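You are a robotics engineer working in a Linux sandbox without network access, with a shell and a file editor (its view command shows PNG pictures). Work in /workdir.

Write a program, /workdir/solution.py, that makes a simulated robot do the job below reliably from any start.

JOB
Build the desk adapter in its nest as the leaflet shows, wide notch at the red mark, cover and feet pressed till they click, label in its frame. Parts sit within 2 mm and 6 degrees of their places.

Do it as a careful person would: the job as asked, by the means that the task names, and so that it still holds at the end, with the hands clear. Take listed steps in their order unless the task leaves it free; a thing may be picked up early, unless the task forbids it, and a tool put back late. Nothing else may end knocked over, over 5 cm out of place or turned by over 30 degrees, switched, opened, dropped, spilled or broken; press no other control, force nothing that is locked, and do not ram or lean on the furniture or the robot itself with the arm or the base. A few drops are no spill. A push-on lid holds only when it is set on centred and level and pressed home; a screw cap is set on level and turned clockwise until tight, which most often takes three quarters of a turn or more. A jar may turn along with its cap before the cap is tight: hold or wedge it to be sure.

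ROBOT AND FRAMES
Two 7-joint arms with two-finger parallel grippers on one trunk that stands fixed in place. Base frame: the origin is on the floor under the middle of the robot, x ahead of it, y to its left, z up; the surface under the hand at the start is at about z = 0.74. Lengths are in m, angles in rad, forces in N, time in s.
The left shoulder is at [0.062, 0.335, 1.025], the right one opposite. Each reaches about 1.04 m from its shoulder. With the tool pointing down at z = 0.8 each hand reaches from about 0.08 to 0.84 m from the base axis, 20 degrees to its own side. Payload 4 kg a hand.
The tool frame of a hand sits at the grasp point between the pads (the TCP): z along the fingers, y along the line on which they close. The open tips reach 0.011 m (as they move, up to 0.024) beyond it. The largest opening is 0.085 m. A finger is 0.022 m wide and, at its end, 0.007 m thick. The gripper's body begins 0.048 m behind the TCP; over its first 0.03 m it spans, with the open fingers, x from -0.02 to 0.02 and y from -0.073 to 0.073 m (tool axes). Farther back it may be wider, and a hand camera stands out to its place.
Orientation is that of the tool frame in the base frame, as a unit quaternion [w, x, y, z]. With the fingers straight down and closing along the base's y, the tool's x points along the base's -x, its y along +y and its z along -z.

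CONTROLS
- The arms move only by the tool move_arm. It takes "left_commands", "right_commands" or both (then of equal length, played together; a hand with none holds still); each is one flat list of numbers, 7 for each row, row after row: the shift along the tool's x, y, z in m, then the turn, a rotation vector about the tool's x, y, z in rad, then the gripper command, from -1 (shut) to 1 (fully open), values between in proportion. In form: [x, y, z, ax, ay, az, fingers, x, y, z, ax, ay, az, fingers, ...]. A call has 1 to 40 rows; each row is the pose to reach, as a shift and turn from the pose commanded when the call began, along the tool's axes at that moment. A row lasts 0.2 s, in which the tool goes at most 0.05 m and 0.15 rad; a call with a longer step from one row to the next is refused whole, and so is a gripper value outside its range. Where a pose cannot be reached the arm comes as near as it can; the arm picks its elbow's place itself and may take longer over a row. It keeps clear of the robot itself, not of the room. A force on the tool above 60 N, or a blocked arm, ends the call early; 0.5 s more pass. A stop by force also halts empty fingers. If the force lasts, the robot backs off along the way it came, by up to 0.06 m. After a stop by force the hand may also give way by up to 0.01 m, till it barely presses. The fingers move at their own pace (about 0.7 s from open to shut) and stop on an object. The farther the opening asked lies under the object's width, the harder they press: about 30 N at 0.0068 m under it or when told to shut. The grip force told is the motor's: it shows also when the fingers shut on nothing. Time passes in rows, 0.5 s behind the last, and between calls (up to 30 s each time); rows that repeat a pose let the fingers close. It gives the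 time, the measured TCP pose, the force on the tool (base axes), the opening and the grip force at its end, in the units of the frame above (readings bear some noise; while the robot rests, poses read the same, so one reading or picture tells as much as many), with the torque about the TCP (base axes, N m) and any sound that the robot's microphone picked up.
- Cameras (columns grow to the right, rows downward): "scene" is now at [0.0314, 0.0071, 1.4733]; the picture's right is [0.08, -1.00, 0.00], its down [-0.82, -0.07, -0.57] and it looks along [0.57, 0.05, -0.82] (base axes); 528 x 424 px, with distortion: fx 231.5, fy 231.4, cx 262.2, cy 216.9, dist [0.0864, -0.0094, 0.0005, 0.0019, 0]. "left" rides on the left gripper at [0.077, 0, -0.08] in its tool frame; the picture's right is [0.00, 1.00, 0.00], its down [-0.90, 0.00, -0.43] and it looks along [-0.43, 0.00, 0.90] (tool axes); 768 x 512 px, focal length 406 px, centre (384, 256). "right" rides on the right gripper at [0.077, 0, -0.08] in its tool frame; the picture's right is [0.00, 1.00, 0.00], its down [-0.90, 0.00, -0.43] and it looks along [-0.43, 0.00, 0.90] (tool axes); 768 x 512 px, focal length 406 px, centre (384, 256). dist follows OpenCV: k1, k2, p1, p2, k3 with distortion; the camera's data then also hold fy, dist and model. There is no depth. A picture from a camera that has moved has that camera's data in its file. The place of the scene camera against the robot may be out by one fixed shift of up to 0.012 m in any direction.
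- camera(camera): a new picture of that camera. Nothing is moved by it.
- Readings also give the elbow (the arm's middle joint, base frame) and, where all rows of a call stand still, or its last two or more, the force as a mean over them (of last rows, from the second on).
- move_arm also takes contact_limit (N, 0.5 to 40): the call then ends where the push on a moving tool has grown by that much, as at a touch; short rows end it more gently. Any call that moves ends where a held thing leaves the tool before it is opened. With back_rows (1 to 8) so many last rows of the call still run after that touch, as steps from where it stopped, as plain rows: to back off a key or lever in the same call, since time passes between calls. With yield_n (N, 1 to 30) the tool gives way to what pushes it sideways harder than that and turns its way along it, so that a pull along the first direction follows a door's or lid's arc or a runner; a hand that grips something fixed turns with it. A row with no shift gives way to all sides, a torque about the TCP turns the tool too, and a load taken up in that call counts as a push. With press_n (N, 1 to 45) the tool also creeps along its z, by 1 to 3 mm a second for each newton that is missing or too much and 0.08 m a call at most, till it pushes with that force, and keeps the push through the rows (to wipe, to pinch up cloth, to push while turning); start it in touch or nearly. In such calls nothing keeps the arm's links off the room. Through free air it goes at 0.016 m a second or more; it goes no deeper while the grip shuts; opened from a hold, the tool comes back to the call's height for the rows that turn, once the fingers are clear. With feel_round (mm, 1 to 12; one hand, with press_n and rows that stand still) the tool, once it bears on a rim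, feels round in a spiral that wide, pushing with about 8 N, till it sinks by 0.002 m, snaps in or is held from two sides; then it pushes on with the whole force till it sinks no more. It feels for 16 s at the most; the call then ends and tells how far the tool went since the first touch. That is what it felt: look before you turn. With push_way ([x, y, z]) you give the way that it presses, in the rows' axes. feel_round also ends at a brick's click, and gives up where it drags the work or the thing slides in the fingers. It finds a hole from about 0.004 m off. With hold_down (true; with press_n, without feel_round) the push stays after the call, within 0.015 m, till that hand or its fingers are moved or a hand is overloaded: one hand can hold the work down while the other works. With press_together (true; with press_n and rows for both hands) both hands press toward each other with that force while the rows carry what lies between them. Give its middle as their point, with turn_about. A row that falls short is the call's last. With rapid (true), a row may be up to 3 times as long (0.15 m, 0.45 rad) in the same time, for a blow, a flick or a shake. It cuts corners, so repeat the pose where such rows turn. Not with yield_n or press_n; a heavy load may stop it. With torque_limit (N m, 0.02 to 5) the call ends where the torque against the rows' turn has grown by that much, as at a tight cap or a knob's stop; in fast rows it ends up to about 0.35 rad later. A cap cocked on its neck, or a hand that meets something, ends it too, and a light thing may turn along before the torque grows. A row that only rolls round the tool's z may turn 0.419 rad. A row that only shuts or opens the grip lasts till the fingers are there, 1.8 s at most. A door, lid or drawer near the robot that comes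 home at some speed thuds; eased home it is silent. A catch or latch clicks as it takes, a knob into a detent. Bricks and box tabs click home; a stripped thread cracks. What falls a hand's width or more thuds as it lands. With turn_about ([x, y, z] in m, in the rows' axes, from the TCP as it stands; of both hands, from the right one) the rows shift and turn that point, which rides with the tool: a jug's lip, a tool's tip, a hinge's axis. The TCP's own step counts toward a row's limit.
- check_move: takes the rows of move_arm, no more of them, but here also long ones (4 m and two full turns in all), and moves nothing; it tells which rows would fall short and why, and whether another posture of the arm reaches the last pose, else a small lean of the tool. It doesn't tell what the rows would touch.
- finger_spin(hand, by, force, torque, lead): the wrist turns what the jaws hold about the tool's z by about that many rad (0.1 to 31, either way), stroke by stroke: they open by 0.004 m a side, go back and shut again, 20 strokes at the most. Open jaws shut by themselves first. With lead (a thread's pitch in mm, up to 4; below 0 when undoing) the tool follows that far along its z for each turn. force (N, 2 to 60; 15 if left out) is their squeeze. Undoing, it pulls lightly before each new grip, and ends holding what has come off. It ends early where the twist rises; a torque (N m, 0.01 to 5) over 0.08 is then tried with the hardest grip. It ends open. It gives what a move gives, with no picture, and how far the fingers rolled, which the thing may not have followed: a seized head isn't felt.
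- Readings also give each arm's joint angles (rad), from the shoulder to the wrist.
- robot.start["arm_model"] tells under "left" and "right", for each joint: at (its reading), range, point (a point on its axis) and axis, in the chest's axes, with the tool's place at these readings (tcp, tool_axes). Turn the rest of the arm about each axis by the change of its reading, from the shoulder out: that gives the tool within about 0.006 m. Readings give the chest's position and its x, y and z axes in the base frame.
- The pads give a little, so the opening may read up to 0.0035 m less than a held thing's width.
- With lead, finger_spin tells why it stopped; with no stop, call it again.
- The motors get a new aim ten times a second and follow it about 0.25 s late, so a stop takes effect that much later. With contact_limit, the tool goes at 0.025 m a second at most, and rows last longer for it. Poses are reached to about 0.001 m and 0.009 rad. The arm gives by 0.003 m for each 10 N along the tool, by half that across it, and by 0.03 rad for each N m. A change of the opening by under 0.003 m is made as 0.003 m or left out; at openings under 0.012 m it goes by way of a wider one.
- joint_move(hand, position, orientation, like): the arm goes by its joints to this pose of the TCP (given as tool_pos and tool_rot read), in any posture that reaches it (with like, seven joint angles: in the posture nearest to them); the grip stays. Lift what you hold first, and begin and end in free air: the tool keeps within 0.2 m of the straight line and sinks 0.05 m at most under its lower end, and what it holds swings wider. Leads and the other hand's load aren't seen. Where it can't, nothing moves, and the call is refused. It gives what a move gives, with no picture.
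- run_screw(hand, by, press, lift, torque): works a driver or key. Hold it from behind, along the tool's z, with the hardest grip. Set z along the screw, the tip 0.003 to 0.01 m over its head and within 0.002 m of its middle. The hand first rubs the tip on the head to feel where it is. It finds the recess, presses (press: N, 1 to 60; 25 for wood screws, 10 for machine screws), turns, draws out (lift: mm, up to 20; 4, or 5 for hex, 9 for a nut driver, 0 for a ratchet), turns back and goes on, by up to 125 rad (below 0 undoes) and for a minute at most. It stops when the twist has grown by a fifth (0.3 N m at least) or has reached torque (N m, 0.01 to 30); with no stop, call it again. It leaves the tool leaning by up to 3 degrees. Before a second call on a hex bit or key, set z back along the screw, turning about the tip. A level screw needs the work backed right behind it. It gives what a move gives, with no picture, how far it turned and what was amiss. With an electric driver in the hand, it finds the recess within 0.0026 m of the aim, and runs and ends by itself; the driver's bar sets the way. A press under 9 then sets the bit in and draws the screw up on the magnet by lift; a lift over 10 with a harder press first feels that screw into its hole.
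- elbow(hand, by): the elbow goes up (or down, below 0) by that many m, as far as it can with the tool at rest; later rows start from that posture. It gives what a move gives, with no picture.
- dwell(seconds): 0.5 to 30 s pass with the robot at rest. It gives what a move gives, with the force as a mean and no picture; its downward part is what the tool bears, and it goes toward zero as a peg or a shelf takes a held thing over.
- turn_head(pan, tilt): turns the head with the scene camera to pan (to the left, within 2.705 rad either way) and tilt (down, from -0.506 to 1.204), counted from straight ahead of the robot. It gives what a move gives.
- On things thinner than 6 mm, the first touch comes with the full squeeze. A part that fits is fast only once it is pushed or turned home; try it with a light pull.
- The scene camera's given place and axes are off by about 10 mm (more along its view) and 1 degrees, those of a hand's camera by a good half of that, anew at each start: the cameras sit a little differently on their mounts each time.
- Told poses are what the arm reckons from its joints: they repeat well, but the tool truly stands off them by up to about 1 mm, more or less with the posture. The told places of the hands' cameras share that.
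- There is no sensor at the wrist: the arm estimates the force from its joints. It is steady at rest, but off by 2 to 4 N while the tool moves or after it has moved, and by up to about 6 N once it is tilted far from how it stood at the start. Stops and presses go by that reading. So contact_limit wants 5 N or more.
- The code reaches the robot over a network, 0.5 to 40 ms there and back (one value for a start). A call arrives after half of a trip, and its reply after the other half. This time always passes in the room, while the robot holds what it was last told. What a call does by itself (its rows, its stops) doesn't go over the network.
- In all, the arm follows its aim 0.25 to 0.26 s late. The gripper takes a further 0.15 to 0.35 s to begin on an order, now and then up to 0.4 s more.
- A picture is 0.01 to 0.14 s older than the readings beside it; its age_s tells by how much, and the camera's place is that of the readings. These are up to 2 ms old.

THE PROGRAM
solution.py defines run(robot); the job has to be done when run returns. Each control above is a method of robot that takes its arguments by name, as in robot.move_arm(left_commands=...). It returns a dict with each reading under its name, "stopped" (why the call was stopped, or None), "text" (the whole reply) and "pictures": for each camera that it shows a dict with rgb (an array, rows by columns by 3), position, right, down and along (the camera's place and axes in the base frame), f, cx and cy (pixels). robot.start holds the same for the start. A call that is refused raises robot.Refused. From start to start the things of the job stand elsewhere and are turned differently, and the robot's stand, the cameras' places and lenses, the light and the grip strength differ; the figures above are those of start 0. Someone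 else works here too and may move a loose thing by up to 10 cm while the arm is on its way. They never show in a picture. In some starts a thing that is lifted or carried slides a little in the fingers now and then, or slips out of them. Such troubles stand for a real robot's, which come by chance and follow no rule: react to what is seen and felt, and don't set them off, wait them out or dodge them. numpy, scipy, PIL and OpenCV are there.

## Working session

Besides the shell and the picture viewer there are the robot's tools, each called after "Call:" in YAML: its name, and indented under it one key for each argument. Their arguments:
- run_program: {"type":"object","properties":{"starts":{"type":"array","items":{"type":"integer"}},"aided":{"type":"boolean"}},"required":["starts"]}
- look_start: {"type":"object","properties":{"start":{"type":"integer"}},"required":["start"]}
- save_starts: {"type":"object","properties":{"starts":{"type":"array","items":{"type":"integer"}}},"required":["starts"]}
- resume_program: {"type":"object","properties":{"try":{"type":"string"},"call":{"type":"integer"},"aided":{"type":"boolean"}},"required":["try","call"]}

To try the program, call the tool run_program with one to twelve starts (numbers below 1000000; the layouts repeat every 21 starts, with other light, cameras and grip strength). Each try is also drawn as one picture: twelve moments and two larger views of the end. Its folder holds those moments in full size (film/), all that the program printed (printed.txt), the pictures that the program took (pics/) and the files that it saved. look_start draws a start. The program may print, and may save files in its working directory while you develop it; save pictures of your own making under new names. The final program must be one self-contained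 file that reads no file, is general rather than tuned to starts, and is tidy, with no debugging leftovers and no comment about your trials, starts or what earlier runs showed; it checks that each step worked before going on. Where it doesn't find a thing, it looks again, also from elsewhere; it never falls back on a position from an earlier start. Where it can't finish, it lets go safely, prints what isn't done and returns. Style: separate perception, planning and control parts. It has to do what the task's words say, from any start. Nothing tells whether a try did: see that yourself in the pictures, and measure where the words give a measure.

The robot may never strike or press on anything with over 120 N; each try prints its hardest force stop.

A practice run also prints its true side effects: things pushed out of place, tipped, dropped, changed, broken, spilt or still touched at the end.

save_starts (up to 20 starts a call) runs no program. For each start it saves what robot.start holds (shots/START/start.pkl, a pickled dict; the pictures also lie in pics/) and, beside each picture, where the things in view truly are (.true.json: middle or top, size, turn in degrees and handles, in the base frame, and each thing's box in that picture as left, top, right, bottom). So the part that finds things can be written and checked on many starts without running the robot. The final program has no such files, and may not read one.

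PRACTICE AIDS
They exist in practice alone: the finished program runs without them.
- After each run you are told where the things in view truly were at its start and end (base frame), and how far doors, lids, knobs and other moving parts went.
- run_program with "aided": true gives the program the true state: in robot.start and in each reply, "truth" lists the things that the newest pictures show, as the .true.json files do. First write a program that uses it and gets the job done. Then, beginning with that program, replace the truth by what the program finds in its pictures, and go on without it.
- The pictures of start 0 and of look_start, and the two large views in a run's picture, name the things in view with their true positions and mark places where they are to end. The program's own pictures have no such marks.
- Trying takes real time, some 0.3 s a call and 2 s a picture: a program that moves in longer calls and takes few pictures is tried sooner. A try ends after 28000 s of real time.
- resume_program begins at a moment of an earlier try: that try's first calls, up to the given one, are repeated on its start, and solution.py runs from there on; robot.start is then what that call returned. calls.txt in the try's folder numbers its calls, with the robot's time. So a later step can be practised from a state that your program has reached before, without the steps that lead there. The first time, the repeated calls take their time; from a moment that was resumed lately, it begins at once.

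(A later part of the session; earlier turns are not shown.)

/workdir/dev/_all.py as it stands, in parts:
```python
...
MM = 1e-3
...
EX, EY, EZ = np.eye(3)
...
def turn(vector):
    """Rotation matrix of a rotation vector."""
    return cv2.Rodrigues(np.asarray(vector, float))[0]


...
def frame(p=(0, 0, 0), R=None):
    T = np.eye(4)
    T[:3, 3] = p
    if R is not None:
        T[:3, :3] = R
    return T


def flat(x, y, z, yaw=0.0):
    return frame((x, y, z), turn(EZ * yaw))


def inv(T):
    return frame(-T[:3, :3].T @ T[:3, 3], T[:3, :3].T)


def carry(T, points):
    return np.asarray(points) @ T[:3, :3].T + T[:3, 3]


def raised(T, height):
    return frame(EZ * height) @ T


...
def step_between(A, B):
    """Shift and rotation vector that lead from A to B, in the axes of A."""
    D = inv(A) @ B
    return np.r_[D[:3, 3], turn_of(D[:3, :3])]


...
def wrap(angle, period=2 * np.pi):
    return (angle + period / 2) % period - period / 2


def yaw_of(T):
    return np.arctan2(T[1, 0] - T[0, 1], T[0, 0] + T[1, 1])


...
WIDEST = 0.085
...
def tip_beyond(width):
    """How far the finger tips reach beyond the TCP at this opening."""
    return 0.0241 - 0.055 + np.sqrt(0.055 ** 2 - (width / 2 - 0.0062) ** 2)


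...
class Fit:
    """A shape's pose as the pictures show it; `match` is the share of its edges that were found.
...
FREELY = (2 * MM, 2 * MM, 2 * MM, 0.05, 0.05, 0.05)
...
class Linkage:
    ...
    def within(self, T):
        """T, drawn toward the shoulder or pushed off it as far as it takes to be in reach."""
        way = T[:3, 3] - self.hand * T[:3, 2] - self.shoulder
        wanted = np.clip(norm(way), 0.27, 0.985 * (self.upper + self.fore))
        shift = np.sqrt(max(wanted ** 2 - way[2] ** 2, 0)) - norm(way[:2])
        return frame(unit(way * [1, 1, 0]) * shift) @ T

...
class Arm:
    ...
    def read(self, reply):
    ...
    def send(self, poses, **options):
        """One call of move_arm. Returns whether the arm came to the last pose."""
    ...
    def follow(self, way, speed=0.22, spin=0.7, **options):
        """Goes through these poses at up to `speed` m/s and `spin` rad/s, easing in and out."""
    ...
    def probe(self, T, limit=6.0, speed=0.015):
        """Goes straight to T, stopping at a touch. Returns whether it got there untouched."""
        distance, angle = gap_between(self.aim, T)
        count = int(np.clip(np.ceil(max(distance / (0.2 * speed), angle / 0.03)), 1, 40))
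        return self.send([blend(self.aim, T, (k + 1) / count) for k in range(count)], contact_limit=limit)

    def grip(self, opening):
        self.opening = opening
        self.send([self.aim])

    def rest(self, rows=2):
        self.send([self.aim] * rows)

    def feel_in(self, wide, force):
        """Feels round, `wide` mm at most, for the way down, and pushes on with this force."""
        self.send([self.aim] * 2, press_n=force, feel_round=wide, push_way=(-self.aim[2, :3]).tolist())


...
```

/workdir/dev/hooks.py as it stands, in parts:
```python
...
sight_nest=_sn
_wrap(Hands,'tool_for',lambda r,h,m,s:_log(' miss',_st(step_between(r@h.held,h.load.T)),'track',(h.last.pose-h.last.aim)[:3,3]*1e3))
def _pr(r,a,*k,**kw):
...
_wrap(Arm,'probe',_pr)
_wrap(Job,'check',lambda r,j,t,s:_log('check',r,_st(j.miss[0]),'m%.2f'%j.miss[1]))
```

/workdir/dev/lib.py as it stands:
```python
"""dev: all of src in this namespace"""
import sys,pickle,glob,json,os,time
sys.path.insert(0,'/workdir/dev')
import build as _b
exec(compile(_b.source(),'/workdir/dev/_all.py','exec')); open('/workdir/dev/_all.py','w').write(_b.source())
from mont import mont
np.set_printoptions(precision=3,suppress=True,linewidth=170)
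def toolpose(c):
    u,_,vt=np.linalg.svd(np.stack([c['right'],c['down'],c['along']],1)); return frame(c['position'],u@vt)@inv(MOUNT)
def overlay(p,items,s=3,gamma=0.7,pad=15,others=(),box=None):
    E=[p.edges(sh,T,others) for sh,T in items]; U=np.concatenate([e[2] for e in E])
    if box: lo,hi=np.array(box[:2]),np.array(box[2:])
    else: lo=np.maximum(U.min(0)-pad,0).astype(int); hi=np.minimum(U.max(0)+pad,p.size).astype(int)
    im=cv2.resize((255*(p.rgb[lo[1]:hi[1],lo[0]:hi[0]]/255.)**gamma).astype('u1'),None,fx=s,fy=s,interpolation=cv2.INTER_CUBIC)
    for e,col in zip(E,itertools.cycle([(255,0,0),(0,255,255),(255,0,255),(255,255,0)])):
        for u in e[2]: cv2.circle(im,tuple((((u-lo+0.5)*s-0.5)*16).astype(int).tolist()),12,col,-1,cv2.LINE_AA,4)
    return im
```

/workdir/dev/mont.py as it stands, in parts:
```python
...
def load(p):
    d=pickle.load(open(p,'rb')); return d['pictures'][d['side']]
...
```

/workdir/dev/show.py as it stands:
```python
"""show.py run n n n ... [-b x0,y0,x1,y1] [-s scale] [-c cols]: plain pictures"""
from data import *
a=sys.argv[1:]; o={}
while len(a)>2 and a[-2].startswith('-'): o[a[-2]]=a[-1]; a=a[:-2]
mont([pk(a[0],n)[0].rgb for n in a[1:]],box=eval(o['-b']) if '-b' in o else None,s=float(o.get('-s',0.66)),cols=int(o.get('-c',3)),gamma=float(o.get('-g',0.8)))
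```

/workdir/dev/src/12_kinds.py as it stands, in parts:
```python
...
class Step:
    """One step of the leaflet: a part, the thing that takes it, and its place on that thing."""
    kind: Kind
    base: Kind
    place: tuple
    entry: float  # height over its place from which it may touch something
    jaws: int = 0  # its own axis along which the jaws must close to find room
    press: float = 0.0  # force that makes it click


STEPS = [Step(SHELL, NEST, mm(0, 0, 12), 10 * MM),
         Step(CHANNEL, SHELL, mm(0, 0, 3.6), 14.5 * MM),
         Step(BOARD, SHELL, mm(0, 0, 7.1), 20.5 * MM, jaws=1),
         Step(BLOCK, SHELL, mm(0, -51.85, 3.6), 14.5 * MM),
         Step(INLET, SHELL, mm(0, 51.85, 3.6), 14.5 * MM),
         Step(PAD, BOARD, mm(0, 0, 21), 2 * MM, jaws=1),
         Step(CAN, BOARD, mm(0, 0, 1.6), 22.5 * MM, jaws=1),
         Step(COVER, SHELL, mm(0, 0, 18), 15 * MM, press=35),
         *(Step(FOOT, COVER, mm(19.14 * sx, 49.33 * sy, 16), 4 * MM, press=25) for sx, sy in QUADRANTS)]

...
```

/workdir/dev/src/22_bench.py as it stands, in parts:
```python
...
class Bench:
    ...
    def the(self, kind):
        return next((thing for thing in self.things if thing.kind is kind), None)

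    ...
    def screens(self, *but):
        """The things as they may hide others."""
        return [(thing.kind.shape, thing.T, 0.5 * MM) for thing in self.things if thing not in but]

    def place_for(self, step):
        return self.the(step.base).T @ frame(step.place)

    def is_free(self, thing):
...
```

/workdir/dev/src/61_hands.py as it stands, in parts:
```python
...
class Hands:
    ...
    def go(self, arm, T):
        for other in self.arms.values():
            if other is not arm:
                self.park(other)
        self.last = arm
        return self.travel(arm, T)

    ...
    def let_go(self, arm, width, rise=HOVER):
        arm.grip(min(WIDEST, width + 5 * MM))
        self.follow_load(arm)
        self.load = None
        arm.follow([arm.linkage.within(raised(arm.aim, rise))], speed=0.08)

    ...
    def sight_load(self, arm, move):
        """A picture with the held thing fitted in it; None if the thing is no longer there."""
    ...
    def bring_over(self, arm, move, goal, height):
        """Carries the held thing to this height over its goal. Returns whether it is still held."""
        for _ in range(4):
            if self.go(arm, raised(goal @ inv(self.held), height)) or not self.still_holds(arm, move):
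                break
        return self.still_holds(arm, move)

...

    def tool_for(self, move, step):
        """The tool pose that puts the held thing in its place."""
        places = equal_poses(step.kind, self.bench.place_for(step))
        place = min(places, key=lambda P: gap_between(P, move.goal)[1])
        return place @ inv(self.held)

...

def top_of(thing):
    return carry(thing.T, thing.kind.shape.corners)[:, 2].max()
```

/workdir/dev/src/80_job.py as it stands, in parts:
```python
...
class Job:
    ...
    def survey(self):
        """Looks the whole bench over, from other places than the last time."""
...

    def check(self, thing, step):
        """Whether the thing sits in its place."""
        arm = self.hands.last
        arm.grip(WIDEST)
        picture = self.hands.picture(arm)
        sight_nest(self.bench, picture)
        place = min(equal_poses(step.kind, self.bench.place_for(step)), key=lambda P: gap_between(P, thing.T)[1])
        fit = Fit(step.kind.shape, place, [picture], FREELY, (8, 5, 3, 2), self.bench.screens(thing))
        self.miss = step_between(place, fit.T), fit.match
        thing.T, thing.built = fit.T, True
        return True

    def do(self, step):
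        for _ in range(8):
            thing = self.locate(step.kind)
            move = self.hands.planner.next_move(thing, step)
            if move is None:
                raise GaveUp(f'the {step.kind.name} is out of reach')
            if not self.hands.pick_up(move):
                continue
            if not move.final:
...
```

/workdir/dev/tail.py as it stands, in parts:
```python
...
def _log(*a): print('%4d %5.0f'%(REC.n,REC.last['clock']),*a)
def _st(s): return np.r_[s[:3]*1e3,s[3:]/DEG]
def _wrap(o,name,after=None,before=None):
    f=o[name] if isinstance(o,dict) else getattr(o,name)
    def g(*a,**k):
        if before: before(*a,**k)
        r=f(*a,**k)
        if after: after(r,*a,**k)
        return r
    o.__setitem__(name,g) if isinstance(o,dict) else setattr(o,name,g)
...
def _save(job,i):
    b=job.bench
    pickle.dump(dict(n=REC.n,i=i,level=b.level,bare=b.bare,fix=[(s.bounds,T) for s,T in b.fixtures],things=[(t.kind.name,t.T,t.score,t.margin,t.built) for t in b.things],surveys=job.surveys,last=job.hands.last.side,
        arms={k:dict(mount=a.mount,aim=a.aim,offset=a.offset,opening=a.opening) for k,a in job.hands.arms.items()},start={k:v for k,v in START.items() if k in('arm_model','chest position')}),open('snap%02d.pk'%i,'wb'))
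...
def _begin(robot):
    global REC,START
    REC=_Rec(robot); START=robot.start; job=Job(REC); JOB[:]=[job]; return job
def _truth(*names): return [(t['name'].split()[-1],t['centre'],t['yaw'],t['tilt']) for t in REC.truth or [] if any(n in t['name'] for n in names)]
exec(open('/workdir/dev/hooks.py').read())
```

View /workdir/dev/v.png

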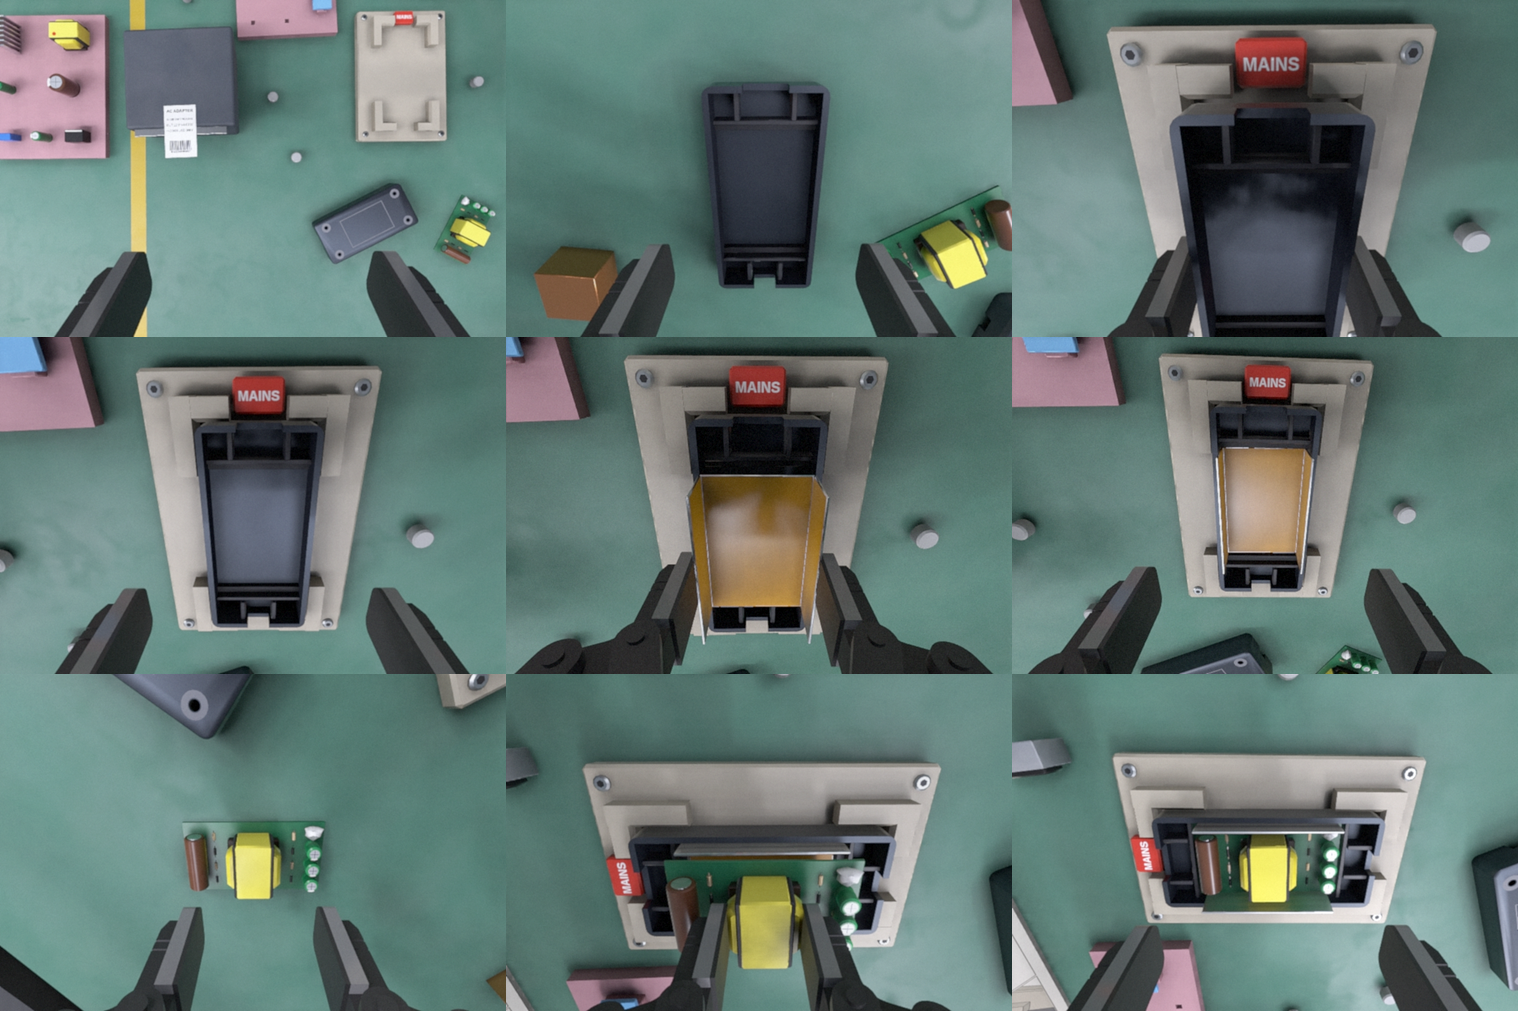

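```bash
cd /workdir/dev; python - <<'E'
s=open('src/61_hands.py').read()
a=s.index('    def tool_for'); b=s.index('def top_of')
s=s[:a]+'''    def sight_both(self, arm, move, step):
        """Sees the held thing and the nest in one picture. Returns the thing's place; None if it is lost."""
        picture = self.sight_load(arm, move)
        if picture is None:
            return None
        sight_nest(self.bench, picture)
        return self.bench.place_for(step, near=self.load.T)

    def line_up(self, arm, move, step):
        """Steers the held thing to just over its place by sight. Returns the tool's aim for the place itself."""
        lags = []
        for height in (8 * MM, 2 * MM, None):
            place = self.sight_both(arm, move, step)
            if place is None:
                return None
            lags.append(step_between(arm.pose, arm.aim))
            lag = np.mean(lags, 0)
            aim = place @ inv(self.held) @ frame(lag[:3], turn(lag[3:]))
            if height:
                arm.follow([raised(aim, step.entry + height)], speed=0.03)
        return aim

    def lower_in(self, arm, move, step, aim):
        """Lowers the held thing, feeling round where it catches. Returns whether it is down; None if it is lost."""
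        arm.probe(raised(aim, -2 * MM), 7, 0.01)
        for feel in (True, False):
            place = self.sight_both(arm, move, step)
            if place is None:
                return None
            if proud(self.load, place) < step.snap + 1.5 * MM:
                return True
            if feel:
                arm.feel_in(2.5, 12)
        return False

    def set_in(self, move, step):
        """Lowers the held thing into its place and lets go. Returns whether it got there."""
        arm, down = self.arms[move.side], False
        self.bring_over(arm, move, move.goal, step.entry + 0.015)
        for _ in range(3):
            aim = self.line_up(arm, move, step)
            down = None if aim is None else self.lower_in(arm, move, step, aim)
            if down is not False:
                break
            arm.follow([raised(aim, step.entry + 0.012)], speed=0.03)
        self.let_go(arm, move.width)
        return bool(down)

    def press(self, arm, point, force):
        """Presses down on a point with the shut finger tips. Returns whether it clicked."""
        R = arm.aim[:3, :3]
        corner = 5.8 * MM * np.clip(-R[2, 0] / 0.05, -1, 1) * R[:, 0] + (tip_beyond(0) + MM - 5.1 * MM) * R[:, 2] - 5.1 * MM * EZ
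        T = frame(point - corner, R)
        arm.grip(0.0)
        arm.follow([raised(T, 0.02), raised(T, 5 * MM)], speed=0.08)
        arm.probe(raised(T, -6 * MM), 6, 0.01)
        heard = arm.text
        arm.send([arm.aim] * 12, press_n=force, push_way=(-arm.aim[2, :3]).tolist())
        heard += arm.text
        arm.follow([raised(T, 0.02)], speed=0.05)
        return 'click' in heard


def proud(thing, place):
    """How far the highest corner of a thing stands over where it belongs."""
    corners = thing.kind.shape.corners
    return (carry(thing.T, corners) - carry(place, corners))[:, 2].max()


'''+s[b:]
open('src/61_hands.py','w').write(s)
s=open('src/22_bench.py').read()
s=s.replace('''    def place_for(self, step):
        return self.the(step.base).T @ frame(step.place)
''','''    def place_for(self, step, near=None):
        """Where the part of this step belongs; of its equal poses there, the one nearest to a given pose."""
        place = self.the(step.base).T @ frame(step.place)
        if near is None:
            return place
        twist = yaw_of(inv(place) @ near)
        return place @ flat(0, 0, 0, twist - wrap(twist, 2 * np.pi / step.kind.alike) if step.kind.alike else twist)
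''')
open('src/22_bench.py','w').write(s)
s=open('src/12_kinds.py').read()
s=s.replace("""    press: float = 0.0  # force that makes it click
""","""    snap: float = 0.0  # height over its place at which it rests until it is pressed
    press: float = 0.0  # force that makes it click
""").replace("15 * MM, press=35","15 * MM, snap=3 * MM, press=35").replace("4 * MM, press=25","4 * MM, snap=1.5 * MM, press=25")
open('src/12_kinds.py','w').write(s)
s=open('src/80_job.py').read()
a=s.index('    def check'); b=s.index('    def do(')
s=s[:a]+'''    def check(self, thing, step):
        """Whether the thing sits in its place."""
        arm = self.hands.last
        place = self.bench.place_for(step, near=thing.T)
        if step.press:
            self.hands.press(arm, carry(place, EZ * thing.kind.shape.bounds[1, 2]), step.press)
        arm.opening = WIDEST
        arm.follow([arm.linkage.within(raised(arm.aim, 0.01))])
        arm.rest()
        picture = self.hands.picture(arm)
        sight_nest(self.bench, picture)
        place = self.bench.place_for(step, near=thing.T)
        fit = Fit(step.kind.shape, place, [picture], FREELY, (8, 5, 3, 2), self.bench.screens(thing))
        self.miss = step_between(place, fit.T), fit.match
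        fit = Fit(step.kind.shape, place, [picture], (MM, MM, 0.01 * MM, 1e-4, 1e-4, 0.03), (5, 3, 2), self.bench.screens(thing))
        self.miss2 = step_between(place, fit.T), fit.match
        thing.T, thing.built = fit.T, True
        return True

'''+s[b:]
open('src/80_job.py','w').write(s)
s=open('hooks.py').read()
s=s.replace("""_wrap(Hands,'tool_for',lambda r,h,m,s:_log(' miss',_st(step_between(r@h.held,h.load.T)),'track',(h.last.pose-h.last.aim)[:3,3]*1e3))""","""_wrap(Hands,'sight_both',lambda r,h,a,m,s:r is None or _log(' miss',_st(step_between(r,h.load.T)),'track',(h.last.pose-h.last.aim)[:3,3]*1e3))
_wrap(Hands,'press',lambda r,*a:_log('press',r))""")
s=s.replace("'m%.2f'%j.miss[1]))","'m%.2f'%j.miss[1],_st(j.miss2[0]),'m%.2f'%j.miss2[1]))")
open('hooks.py','w').write(s)
s=open('tail.py').read()
s=s.replace("exec(open('/workdir/dev/hooks.py').read())\n","")
open('tail.py','w').write(s)
E
cat > m1.py <<'E'
def run(robot):
    import sys
    out=sys.stdout; sys.stdout=open('log.txt','w',buffering=1); t0=time.time()
    try:
        job=_begin(robot); job.survey()
        for s in STEPS: job.do(s)
        _save(job,12)
    except Exception: traceback.print_exc(file=sys.stdout); print(traceback.format_exc()[-300:],file=out)
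    print('real',time.time()-t0,file=out); sys.stdout=out
E
python build.py tail.py hooks.py m1.py
```

```text
1794 lines
```

Call:
run_program:
  starts: [0,1]

```text
start 0: the program ran to its end; ended at 444 s after 223 calls; force stops 0; side effects: none; picture: runs/015_start0/film.png
truly, at the start (base frame, m): lower shell middle [0.424, -0.122, 0.749], turned 119.0 degrees; shield channel middle [0.697, -0.167, 0.752], turned -123.0 degrees; finished circuit board middle [0.403, -0.001, 0.75], turned 62.0 degrees; grey inlet middle [0.737, 0.03, 0.752], turned 7.0 degrees; orange output block middle [0.737, -0.069, 0.752], turned 153.0 degrees; blue thermal pad middle [0.706, 0.192, 0.759], turned -88.0 degrees; copper shield can middle [0.538, -0.197, 0.752], turned 22.0 degrees; rating label middle [0.529, 0.361, 0.816], turned -88.0 degrees; desk adapter cover middle [0.416, 0.137, 0.75], turned 26.0 degrees; rubber foot middle [0.584, 0.256, 0.746], turned -26.0 degrees; rubber foot middle [0.602, -0.015, 0.746], turned 26.0 degrees; rubber foot middle [0.503, 0.225, 0.746], turned -3.0 degrees; rubber foot middle [0.721, 0.37, 0.746], turned -37.0 degrees; label feeder middle [0.584, 0.362, 0.777], turned -88.0 degrees; brown capacitor middle [0.596, 0.521, 0.764], turned -90.0 degrees; mains inlet middle [0.532, 0.508, 0.758], turned -90.0 degrees
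truly, at the end (base frame, m): lower shell middle [0.61, 0.085, 0.761], turned -90.0 degrees; shield channel middle [0.61, 0.084, 0.767], turned 90.0 degrees; finished circuit board middle [0.609, 0.084, 0.769], turned -90.0 degrees; grey inlet middle [0.658, 0.086, 0.774], turned -46.0 degrees; orange output block middle [0.557, 0.084, 0.767], turned -90.0 degrees; blue thermal pad middle [0.706, 0.192, 0.759], turned -88.0 degrees; copper shield can middle [0.538, -0.197, 0.752], turned 22.0 degrees; rating label middle [0.529, 0.361, 0.816], turned -88.0 degrees; desk adapter cover middle [0.416, 0.137, 0.75], turned 26.0 degrees; rubber foot middle [0.584, 0.256, 0.746], turned -26.0 degrees; rubber foot middle [0.602, -0.015, 0.746], turned 26.0 degrees; rubber foot middle [0.503, 0.225, 0.746], turned -3.0 degrees; rubber foot middle [0.721, 0.37, 0.746], turned -37.0 degrees; mains inlet middle [0.532, 0.508, 0.758], turned -90.0 degrees; green capacitor middle [0.532, 0.553, 0.76], turned -90.0 degrees; label feeder middle [0.584, 0.362, 0.777], turned -88.0 degrees
o(s)
                    ~~~~~~^^^
  File "solution.py", line 1739, in g
    r=f(*a,**k)
  File "solution.py", line 1694, in do
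    thing = self.locate(step.kind)
  File "solution.py", line 1671, in locate
    raise GaveUp(f'the {kind.name} was not found')
<run_path>.GaveUp: the inlet was not found

real 834.0265293121338

start 1: the program ran to its end; ended at 389 s after 236 calls; force stops 0; side effects: none; picture: runs/015_start1/film.png
truly, at the start (base frame, m): lower shell middle [0.464, 0.012, 0.749], turned 86.0 degrees; shield channel middle [0.727, -0.187, 0.752], turned 100.0 degrees; finished circuit board middle [0.611, -0.233, 0.75], turned -53.0 degrees; grey inlet middle [0.537, -0.097, 0.752], turned 100.0 degrees; orange output block middle [0.459, -0.258, 0.752], turned 58.0 degrees; blue thermal pad middle [0.747, 0.137, 0.759], turned -87.0 degrees; copper shield can middle [0.759, -0.288, 0.752], turned -133.0 degrees; rating label middle [0.536, 0.276, 0.816], turned -91.0 degrees; desk adapter cover middle [0.613, 0.127, 0.75], turned 93.0 degrees; rubber foot middle [0.688, 0.057, 0.746], turned 3.0 degrees; rubber foot middle [0.793, -0.025, 0.746], turned 115.0 degrees; rubber foot middle [0.77, -0.07, 0.746], turned 180.0 degrees; rubber foot middle [0.781, 0.028, 0.746], turned 50.0 degrees; label feeder middle [0.591, 0.275, 0.777], turned -91.0 degrees
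truly, at the end (base frame, m): lower shell middle [0.66, -0.014, 0.761], turned -90.0 degrees; grey inlet middle [0.714, -0.014, 0.767], turned -90.0 degrees; rating label middle [0.536, 0.276, 0.816], turned -91.0 degrees; desk adapter cover middle [0.66, -0.015, 0.782], turned -90.0 degrees; rubber foot middle [0.688, 0.057, 0.746], turned 3.0 degrees; rubber foot middle [0.793, -0.025, 0.746], turned 115.0 degrees; rubber foot middle [0.71, -0.033, 0.794], turned 170.0 degrees; rubber foot middle [0.781, 0.028, 0.746], turned 50.0 degrees; small parts holder middle [0.744, 0.182, 0.749], turned -87.0 degrees; leaflet middle [0.94, 0.093, 0.873], turned -88.0 degrees; mains inlet middle [0.582, 0.408, 0.758], turned -90.0 degrees; blue film capacitor middle [0.582, 0.498, 0.757], turned -90.0 degrees; label feeder middle [0.591, 0.275, 0.777], turned -91.0 degrees; brown capacitor middle [0.646, 0.421, 0.764], turned -90.0 degrees; pink parts holder middle [0.65, 0.453, 0.745], turned -90.0 degrees; yellow transformer middle [0.712, 0.415, 0.762], turned -90.0 degrees

    if self.look_close(thing):
       ~~~~~~~~~~~~~~~^^^^^^^
  File "solution.py", line 1739, in g
    r=f(*a,**k)
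  File "solution.py", line 1655, in look_close
    seen = examine(self.bench, thing, pictures[0])
                                      ~~~~~~~~^^^
IndexError: list index out of range

real 733.2982075214386
```

```bash
cd /workdir/runs; ls; grep -v ' nest True' 015_start0/log.txt | cut -c1-250 | awk '/STEP 3/{p=1} p' | head -120
```

```text
002_start1
004_start0
005_start0
006_start0
008_start10
009_start0
010_start0
011_start0
012_start0
013_start0
014_start0
015_start0
015_start1
  84   159 === STEP 3 output block
  86   161 close True block [736.34 -69.01 763.1 ] y-42 t180 s0.87 m0.12
  86   161 plan ('right', 'relay', 'lean 50/-40 roll 0 head 90 open 16')
  91   178  probe True F [3.2 0.3 0.2] end [-0.56  0.61  0.48]
  93   181 pick True w 16.3 block [738.18 -71.96 763.56] y18 t179 s0.87 m0.12
  95   184  held m0.83 [ 0.29 -0.29  1.02 -0.23 -0.52  0.34] w 16.3
      #97 {'contact_limit': 5} stopped in row 4 (right hand): the force on the tool changed by as much as was asked; the commanded pose now lies on the row's line, as far along as the tool got
  97   187  probe False F [ 0.  -0.5  2. ] end [0.04 0.38 2.06]
 101   192 close True block [490.52 -65.24 749.46] y-178 t90 s0.95 m0.00
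 101   192 plan ('left', 'final', 'lean 60/-30 roll 0 head 0 open 16')
 106   206  probe True F [-1.  -1.1  2.8] end [-1.97 -0.3   0.17]
 108   208 pick True w 16.0 block [490.59 -64.27 748.37] y-178 t90 s0.95 m0.00
 110   213  held m0.85 [-1.27  0.24  2.55 -0.32 -1.75  0.23] w 16.0
 110   213  miss [ 1.47 -4.15 26.93 -1.79 -0.01 -0.39] track [-1.09 -1.04 -0.86]
 112   214  held m0.89 [-0.28  0.01  0.36 -0.16 -0.25  0.12] w 16.0
 112   214  miss [ 0.14 -0.23 22.95 -0.25 -0.58  0.08] track [-1.34 -0.63 -1.34]
 114   215  held m0.84 [ 0.12  0.02 -0.13 -0.25 -0.13  0.12] w 16.0
 114   215  miss [ 0.58  0.38 16.59  0.14 -0.34  0.09] track [-0.97 -1.4  -0.3 ]
      #115 {'contact_limit': 7} stopped in row 8 (left hand): the force on the tool changed by as much as was asked; the commanded pose now lies on the row's line, as far along as the tool got
 115   218  probe False F [ 0.1 -1.6  2.9] end [-1.04 -0.79 10.07]
 116   218  held m0.85 [-0.4   0.01  0.29 -0.18 -0.84  0.11] w 16.0
 116   218  miss [ 0.41 -0.45  8.73 -0.74 -0.58  0.08] track [ 0.26 -0.46 -0.07]
      #117 {'press_n': 12, 'feel_round': 2.5} the left tool went since the first touch: [-0.0041, 0.0017, -0.0115] | stopped in row 2 (left hand): it sank and bears again, or is held from two sides; the commanded pose is now the measured one
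 118   226  held m0.87 [-0.69 -0.13  0.09  0.09 -1.31 -0.08] w 16.0
 118   226  miss [-1.24 -5.98 -2.31 -3.2  -0.54  0.06] track [-0.48  0.11  0.24]
 123   231 check True [-0.61 -0.43 -0.42 -0.59 -1.86  0.1 ] m0.78 [-1.38  0.32  0.   -0.   -0.   -0.82] m0.75
 123   231 === STEP 4 inlet
 125   233 close True inlet [735.94  28.87 738.31] y6 t1 s0.81 m0.19
 125   233 plan ('left', 'final', 'lean -8/-8 roll -1 head 0 open 16')
 129   239  probe True F [0.2 0.2 0.1] end [-0.22 -0.54 -0.76]
 131   242 pick True w 23.9 inlet [736.22  29.51 739.82] y6 t1 s0.81 m0.19
 133   246  held m0.53 [ 2.01 -0.18 -2.02 -0.05  2.88 -0.12] w 23.9
 133   246  miss [-0.45  2.21 30.74  2.97  0.06  0.15] track [-0.31 -0.05  0.38]
 135   248  held m0.49 [-1.22 -0.06  0.81 -0.18 -1.35  0.02] w 23.9
 135   248  miss [ 0.35 -1.7  22.46 -1.25 -0.31  0.17] track [-0.68 -0.21 -0.27]
 137   249  held m0.53 [ 0.07  0.1  -1.83 -0.16 -5.79 -0.11] w 23.9
 137   249  miss [ 0.36 -0.79 18.24 -5.7  -0.31 -0.04] track [-0.57 -0.12 -0.03]
      #138 {'contact_limit': 7} stopped in row 11 (left hand): the force on the tool changed by as much as was asked; the commanded pose now lies on the row's line, as far along as the tool got
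 138   252  probe False F [ 1.3 -1.3  1.1] end [-0.08 -0.16  4.93]
 139   252  held m0.42 [ 0.69 -0.03 -0.43  0.03  1.04 -0.04] w 23.9
 139   252  miss [ 0.03  1.04  3.08  0.74 -0.04 -0.01] track [ 0.19 -0.04 -0.21]
      #140 {'press_n': 12, 'feel_round': 2.5} the left tool went since the first touch: [0.0, -0.0006, -0.0002]
 141   270  held m0.60 [ -9.92   0.08 -15.86   0.03  27.64  -0.23] w 23.9
 141   270  miss [ 0.89 -1.3  20.11 28.59 -0.29 -0.59] track [ 0.04 -0.06  0.04]
 143   272  held m0.64 [-5.53 -1.04  7.86  0.3  17.07 -0.13] w 23.9
 143   272  miss [-0.13 -6.98 31.88 45.91  0.43  0.34] track [-0.18  0.03  0.45]
      #144 {} left hand out of reach, approached as far as the arm can: row 3 (row 3: joint 4 at its end (1 is at the shoulder); short by 0.005 m and 0.105 rad)
 145   274  held m0.49 [ 16.15   0.74 -13.06  -0.3   30.51   0.55] w 23.9
 145   274  miss [ 1.94 14.98 41.9  64.8  -0.18 -0.12] track [-0.05  0.23 -0.2 ]
      #146 {} left hand out of reach, approached as far as the arm can: row 2 (row 2: joint 4 at its end (1 is at the shoulder); short by 0.003 m and 0.14 rad)
 147   275  held m0.43 [ 0.11 -0.05  0.21 -0.18  1.47  0.11] w 23.9
 147   275  miss [ 1.44 13.16 40.99 65.68 -0.75  0.13] track [-0.05 -0.08 -0.27]
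      #148 {'contact_limit': 7} left hand out of reach, approached as far as the arm can: row 2 (row 2: joint 4 at its end (1 is at the shoulder); short by 0.002 m and 0.052 rad)
 148   276  probe False F [ 0.2 -0.4  2.4] end [-8.66 -0.04 37.13]
 149   276  held m0.44 [-0.09  0.08  0.34  0.19  0.55 -0.11] w 23.9
 149   276  miss [ 0.39 10.99 39.42 65.7  -0.59  0.1 ] track [0.07 0.07 0.02]
      #150 {'press_n': 12, 'feel_round': 2.5} left hand out of reach, approached as far as the arm can: row 2 (row 2: joint 4 at its end (1 is at the shoulder); short by 0.0 m and 0.0 rad) | the left tool went since the first touch: [0.0002, -0.0142,
 151   283  held m0.37 [-0.2  -0.01 -0.07 -0.08  0.95  0.01] w 23.9
 151   283  miss [14.57 11.41 35.55 67.75 -0.04  0.27] track [-0.03 -0.33  0.27]
      #152 {} left hand out of reach, approached as far as the arm can: row 1 (row 1: joint 4 at its end (1 is at the shoulder); short by 0.002 m and 0.052 rad)
 153   284  held m0.37 [-0.03  0.01  0.07  0.03  0.07 -0.05] w 23.9
 153   284  miss [14.57 11.36 35.51 67.81  0.02  0.28] track [-0.    0.01  0.  ]
      #154 {} left hand out of reach, approached as far as the arm can: row 2 (row 2: joint 4 at its end (1 is at the shoulder); short by 0.003 m and 0.157 rad)
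 155   286  held m0.37 [ 0.07 -0.01 -0.01 -0.01  0.16  0.01] w 23.9
 155   286  miss [14.46 11.44 35.49 67.87 -0.09  0.47] track [0.01 0.06 0.07]
      #156 {} left hand out of reach, approached as far as the arm can: row 2 (row 2: joint 4 at its end (1 is at the shoulder); short by 0.003 m and 0.157 rad)
 157   287  held m0.38 [ 0.    0.01  0.12 -0.    0.46  0.01] w 23.9
 157   287  miss [14.3  11.41 35.41 68.13 -0.37  0.74] track [ 0.14  0.04 -0.11]
      #158 {'contact_limit': 7} left hand out of reach, approached as far as the arm can: row 2 (row 2: joint 4 at its end (1 is at the shoulder); short by 0.002 m and 0.052 rad)
 158   288  probe False F [13.2 -0.7  2.3] end [ -9.73 -14.38  33.28]
 159   288  held m0.45 [  3.19   0.1   20.82  -0.04 -37.98  -0.08] w 23.9
 159   288  miss [14.53  2.42  9.37 30.11 -0.44  1.15] track [ 0.03  0.17 -0.18]
      #160 {'press_n': 12, 'feel_round': 2.5} left hand out of reach, approached as far as the arm can: row 2 (row 2: joint 4 at its end (1 is at the shoulder); short by 0.0 m and 0.0 rad) | the left tool went since the first touch: [-0.0013, 0.0111,
 161   291  held m0.40 [-1.4  -0.39 -0.42  0.66  0.18 -0.72] w 23.9
 161   291  miss [ 0.64 -0.39  8.37 30.04  3.6   2.37] track [-0.14  0.05  0.04]
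      #162 {} left hand out of reach, approached as far as the arm can: row 1 (row 1: joint 4 at its end (1 is at the shoulder); short by 0.001 m and 0.052 rad)
 166   297 close False inlet [653.09  68.89 772.43] y147 t29 s0.40 m0.04
 179   316 survey nest [610.08  85.9  739.52] y-90 t1 s0.88 m0.15; feeder [588.18 363.51 736.42] y-88 t1 s0.81 m0.05; cover [416.33 137.41 739.57] y-154 t0 s0.69 m0.00; pad [706.99 192.19 757.89] y2 t0 s0.90 m1.00; can [ 538.95 -198.11  737.07] y21 t
 191   356 survey nest [610.08  85.9  739.52] y-90 t1 s0.88 m0.15; feeder [591.06 362.93 737.32] y-88 t2 s0.81 m0.05; cover [416.33 137.41 739.57] y-154 t0 s0.69 m0.00; pad [706.99 192.19 757.89] y2 t0 s0.90 m1.00; can [ 538.95 -198.11  737.07] y21 t
 193   365 close False inlet [ 799.98 -326.62  752.12] y165 t90 s0.25 m0.01
 207   388 survey nest [610.08  85.9  739.52] y-90 t1 s0.88 m0.15; feeder [588.24 363.43 736.13] y-89 t1 s0.81 m0.05; cover [416.33 137.41 739.57] y-154 t0 s0.69 m0.00; pad [706.99 192.19 757.89] y2 t0 s0.90 m1.00; can [ 538.95 -198.11  737.07] y21 t
 209   414 close False inlet [ 366.43 -331.67  752.11] y-165 t90 s0.34 m0.00
 221   435 survey nest [610.08  85.9  739.52] y-90 t1 s0.88 m0.15; feeder [590.73 362.96 736.52] y-88 t2 s0.81 m0.05; cover [416.33 137.41 739.57] y-154 t0 s0.69 m0.00; pad [706.99 192.19 757.89] y2 t0 s0.90 m1.00; can [ 538.95 -198.11  737.07] y21 t
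 223   444 close False inlet [ 804.31 -330.16  739.82] y-179 t1 s0.34 m0.08
Traceback (most recent call last):
  File "solution.py", line 1791, in run
    for s in STEPS: job.do(s)
                    ~~~~~~^^^
  File "solution.py", line 1739, in g
    r=f(*a,**k)
  File "solution.py", line 1694, in do
    thing = self.locate(step.kind)
  File "solution.py", line 1671, in locate
    raise GaveUp(f'the {kind.name} was not found')
<run_path>.GaveUp: the inlet was not found
```

```bash
cd /workdir/dev; sed -i "s|def rundir(r): .*|def rundir(r): return glob.glob('/workdir/runs/%03d_start%s'%(int(str(r).split('.')[0]),str(r).split('.')[1] if '.' in str(r) else '*'))[0]|" data.py; python show.py 15.0 86 89 101 114 123 125 137 139 141 -b 184,100,584,480 -s 1.2; grep -v ' nest True' ../runs/015_start1/log.txt | cut -c1-220 | awk '/STEP 3/{p=1} p' | grep -v 'contact_limit' | head -120
```

```text
  83   158 === STEP 3 output block
  85   161 close True block [ 457.01 -255.67  738.77] y57 t0 s0.83 m0.20
  85   161 plan ('right', 'final', 'lean 0/-0 roll 0 head 0 open 16')
  90   171  probe True F [ 1.4 -1.5 -0.5] end [0.25 0.32 0.34]
  92   174 pick True w 16.0 block [ 458.15 -256.75  739.  ] y58 t1 s0.83 m0.20
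  94   179  held m0.65 [-0.97  0.31  0.12 -0.29 -1.37 -0.04] w 16.0
  94   179  miss [-0.18 -1.22 28.5  -1.67 -0.39  0.34] track [ 0.25  0.94 -0.54]
  96   181  held m0.68 [-0.03  0.04  0.04 -0.07 -0.08 -0.07] w 16.0
  96   181  miss [ 0.35  0.86 22.85 -0.03  0.01 -0.08] track [ 0.48  0.28 -0.73]
  98   182  held m0.65 [-0.48 -0.01  0.5  -0.06  1.56 -0.05] w 16.0
  98   182  miss [-0.05 -0.28 16.52  1.55 -0.04 -0.02] track [0.33 0.72 0.09]
  99   185  probe False F [ 0.4 -1.3  0.9] end [0.69 1.11 7.05]
 100   185  held m0.57 [ 0.9  -0.1  -1.52  0.05 -1.6  -0.08] w 16.0
 100   185  miss [-0.56  1.15  6.89 -1.22  0.03  0.14] track [ 0.14  0.   -0.15]
      #101 {'press_n': 12, 'feel_round': 2.5} the right tool went since the first touch: [-0.0038, -0.0006, -0.009] | stopped in row 2 (right hand): it sank and bears again, or is held from two sides; the commanded pose 
 102   192  held m0.65 [-14.06  -0.12   9.91   0.03 -29.54   0.08] w 16.0
 102   192  miss [ -0.33 -23.23 -11.23 -30.81   0.37   0.21] track [ 0.05  0.07 -0.35]
 107   197 check True [-0.81 -0.48  0.54  0.62  2.4  -1.72] m0.83 [ 0.04 -0.97  0.    0.   -0.   -1.01] m0.81
 107   197 === STEP 4 inlet
 109   199 close True inlet [537.43 -95.98 739.07] y100 t1 s0.84 m0.18
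 109   199 plan ('right', 'final', 'lean -9/-8 roll -0 head 180 open 16')
 113   204  probe True F [ 1.9 -1.2  1.1] end [-0.42  0.08 -0.42]
 115   207 pick True w 23.9 inlet [536.59 -96.15 738.24] y100 t1 s0.84 m0.18
 118   213  held m0.70 [-1.34 -0.08  0.19  0.07 -1.1   0.06] w 23.9
 118   213  miss [ 0.61  2.16 29.75  1.32 -0.1  -0.2 ] track [0.61 0.22 0.23]
 120   214  held m0.72 [-0.29 -0.26  0.32  0.25 -0.21 -0.06] w 23.9
 120   214  miss [-0.78  0.54 21.96  0.33 -0.35  0.22] track [ 0.57  0.73 -0.38]
 122   216  held m0.82 [-0.19 -0.07  0.28 -0.09  0.06  0.01] w 23.9
 122   216  miss [ 0.24 -0.08 15.67 -0.32  0.2   0.25] track [ 0.54  0.12 -0.48]
 123   218  probe False F [ 0.7 -1.1  0.8] end [1.24 0.14 6.48]
 124   218  held m0.83 [ 1.69  0.35 -1.76 -0.09  1.8   0.04] w 23.9
 124   218  miss [-0.31 -1.86  6.23 -1.91  0.23  0.16] track [-0.11  0.07 -0.05]
      #125 {'press_n': 12, 'feel_round': 2.5} the right tool went since the first touch: [0.0015, 0.0002, -0.0087] | stopped in row 2 (right hand): it sank and bears again, or is held from two sides; the commanded pose i
 126   224  held m0.84 [ 0.39 -0.05 -0.36  0.02  0.52 -0.02] w 23.9
 126   224  miss [-0.37 -0.7  -2.2  -1.98  0.06 -0.03] track [-0.07 -0.25  0.55]
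 131   229 check True [-0.39 -0.69 -1.42  1.34 -0.29 -0.08] m0.92 [-0.5  -2.   -0.01 -0.   -0.    0.18] m0.87
 131   229 === STEP 5 thermal pad
 135   239 close True pad [747.12 137.81 756.26] y3 t0 s0.91 m1.00
 135   239 plan ('left', 'final', 'lean 8/8 roll -0 head -90 open 16')
 139   244  probe True F [0.8 0.  0.1] end [ 0.59 -0.58  0.43]
 141   246 pick True w 23.9 pad [746.56 137.76 755.56] y3 t0 s0.91 m1.00
 143   250  held m0.74 [-0.93 -0.1   0.37 -0.44 -1.48  0.52] w 23.9
 143   250  miss [-1.09  0.17 18.55 -0.43  1.62 -0.49] track [ 0.5  -0.75  0.02]
 145   251  held m0.85 [-0.24  0.08  0.19 -0.32 -1.03  0.37] w 23.9
 145   251  miss [-0.17 -0.5   9.97 -0.26  0.98 -0.32] track [ 0.46 -0.49  0.57]
 147   253  held m0.85 [ 0.04 -0.01  0.03 -0.17  0.29  0.13] w 23.9
 147   253  miss [ 0.47  0.35  4.63 -0.23 -0.07 -0.52] track [ 0.7  -1.31  0.61]
 148   254  probe True F [1.7 0.4 3.8] end [ 1.13 -0.98  3.25]
 149   254  held m0.90 [ 0.04 -0.02 -0.01 -0.15  0.4   0.05] w 23.9
 149   254  miss [ 0.15  0.58  0.95  0.03 -0.43 -0.1 ] track [ 1.22 -1.    3.59]
 154   260 check True [ 1.06  0.53 -1.84  1.05 -0.58  0.61] m0.95 [ 1.73  0.42 -0.    0.   -0.    0.79] m0.81
 154   260 === STEP 6 shield can
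 157   267 close True can [ 759.18 -287.79  738.84] y47 t0 s0.91 m0.17
 157   267 plan ('right', 'final', 'lean 8/8 roll 0 head 90 open 16')
 161   272  probe True F [ 1.  -0.4  1.2] end [-0.25 -0.19 -0.48]
 163   274 pick True w 34.7 can [ 758.86 -287.81  738.41] y47 t0 s0.91 m0.17
 165   277  held m0.86 [-0.08  0.04 -0.58  0.06  0.48  0.11] w 34.7
 165   277  miss [-0.82 -0.28 36.71  0.   -0.75  0.02] track [-0.29  0.17  0.05]
 167   278  held m0.85 [ 0.1  -0.06 -0.11  0.18  0.05  0.12] w 34.7
 167   278  miss [-0.23 -0.64 30.11  0.21  0.1  -0.13] track [ 0.51 -0.01 -0.4 ]
 169   280  held m0.83 [-0.06  0.03  0.04  0.03 -0.34  0.02] w 34.7
 169   280  miss [-0.44  0.   24.3   0.2   0.48 -0.13] track [ 0.15 -0.49 -0.56]
 170   283  probe True F [ 1.8 -1.9  0.5] end [ 0.12 -0.09  0.72]
 171   283  held m0.88 [-0.19  0.04 -0.37 -0.02 -2.   -0.13] w 34.7
 171   283  miss [-0.98 -0.2  -0.62  0.17  2.58 -0.02] track [0.37 0.05 0.59]
 176   288 check True [-5.16  0.1   0.78  1.01 12.84  0.35] m0.77 [ 0.79 -0.37 -0.01  0.   -0.    0.49] m0.70
 176   288 === STEP 7 cover
 181   302 close True cover [614.59 128.06 738.57] y93 t0 s0.90 m0.10
 181   302 plan ('left', 'final', 'lean -8/-8 roll -0 head 180 open 16')
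 185   307  probe True F [ 1.7 -1.  -0.4] end [ 0.28 -1.12  0.02]
 187   310 pick True w 58.0 cover [612.97 127.4  739.45] y93 t0 s0.90 m0.10
 190   316  held m0.81 [-0.24  0.03  0.19 -0.1   0.04 -0.07] w 58.0
 190   316  miss [ 0.46  0.99 32.35  0.17  0.08 -0.01] track [ 0.8  -1.21  0.94]
 192   318  held m0.81 [-0.   -0.   -0.01 -0.04 -0.02  0.  ] w 58.0
 192   318  miss [-0.49 -0.39 21.87  0.12  0.14  0.05] track [ 0.49 -0.66  0.26]
 194   319  held m0.80 [ 0.   -0.    0.01  0.05  0.01 -0.01] w 58.0
 194   319  miss [-0.26 -0.28 16.92  0.13  0.09  0.04] track [ 0.01 -0.77  0.51]
 195   322  probe True F [ 0.8 -1.8  2.4] end [ 0.7  -0.96  3.64]
 196   322  held m0.80 [-0.01  0.01  0.01  0.    0.01  0.  ] w 58.0
 196   322  miss [ 0.27  0.2   0.89 -0.22 -0.03  0.06] track [ 0.97 -1.3   3.29]
      #197 {} heard: snap
 201   330  probe False F [ 0.  -1.6 -0.3] end [ 1.47 -1.01  7.3 ]
 203   334 press False
 206   337 check True [ 0.16 -0.24  1.24 -0.15  0.04 -0.01] m0.89 [ 0.35  0.61  0.03  0.01 -0.    0.04] m0.46
 206   337 === STEP 8 rubber foot
 208   339 close True foot [770.14 -69.27 739.84] y-1 t0 s0.91 m0.07
 208   339 plan ('right', 'final', 'lean 8/8 roll 0 head 23 open 16')
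 214   352  probe True F [ 1.2 -1.9 -0.5] end [-0.28 -0.09 -0.4 ]
 216   355 pick True w 12.4 foot [769.83 -68.56 740.47] y-63 t0 s0.91 m0.07
 218   356  held m0.74 [-0.13 -0.05  0.47 -0.   -3.01 -0.  ] w 12.4
 218   356  miss [ 1.49 -0.51 18.36 -3.08  0.05 -0.  ] track [ 0.16 -1.07  0.6 ]
 220   358  held m0.75 [ 0.14 -0.11 -0.03  0.09  0.63  0.02] w 12.4
 220   358  miss [ 0.09  0.16  9.95  0.87 -0.28  0.  ] track [ 0.25 -0.96 -0.42]
 222   359  held m0.71 [-0.01  0.03 -0.13  0.02 -0.56  0.  ] w 12.8
 222   359  miss [-0.18  0.44  6.99 -0.35  0.02 -0.  ] track [-0.3  -0.43  0.38]
 223   361  probe False F [ 0.6 -1.6  1.6] end [ 1.1  -0.42 10.67]
 224   361  held m0.73 [ 0.1   0.01 -0.16  0.02 -0.21  0.  ] w 12.8
 224   361  miss [ 0.91  1.55  8.33 -0.59  0.03 -0.  ] track [-0.11 -0.31 -0.19]
      #225 {'press_n': 12, 'feel_round': 2.5} the right tool went since the first touch: [-0.0027, -0.0024, -0.0041]
 226   378  held m0.62 [-0.03  0.05 -0.89 -0.02 -0.8  -0.  ] w 12.8
 226   378  miss [ 2.81 -0.11  7.57 -0.31  0.52 -0.  ] track [ 0.33  0.34 -0.02]
 228   380  held m0.67 [ 0.31  0.04 -0.48 -0.03 -0.22 -0.01] w 12.8
 228   380  miss [ 3.91  1.78 13.37 -2.03 -0.13 -0.01] track [-0.49  0.53  0.21]
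 230   381  held m0.66 [ 0.2   0.04 -0.24  0.01 -0.9   0.  ] w 12.8
 230   381  miss [ 6.05  5.64 13.06 -0.03 -0.24  0.  ] track [ 0.55 -0.64 -0.15]
      #231 {} heard: snap | stops so far: 1 | stopped in row 8 (right hand): the arm was blocked (hand on something outside); the commanded pose is now the measured one
 232   384  held m0.63 [  3.9    0.26  -6.39   0.06 -19.31   0.03] w 12.8
 232   384  miss [  8.45   9.11  12.89 -18.86   0.52  -0.67] track [-0.24  0.2   0.22]
 233   386  probe False F [ 0.1 -2.3  0. ] end [ 20.38 -10.44  59.64]
 234   386  held m0.00 [-0.  0. -0. -0.  0.  0.] w 12.8
      #235 {} stops so far: 1
      #236 {} stops so far: 1
Traceback (most recent call last):
  File "solution.py", line 1791, in run
    for s in STEPS: job.do(s)
                    ~~~~~~^^^
  File "solution.py", line 1739, in g
    r=f(*a,**k)
  File "solution.py", line 1694, in do
    thing = self.locate(step.kind)
```

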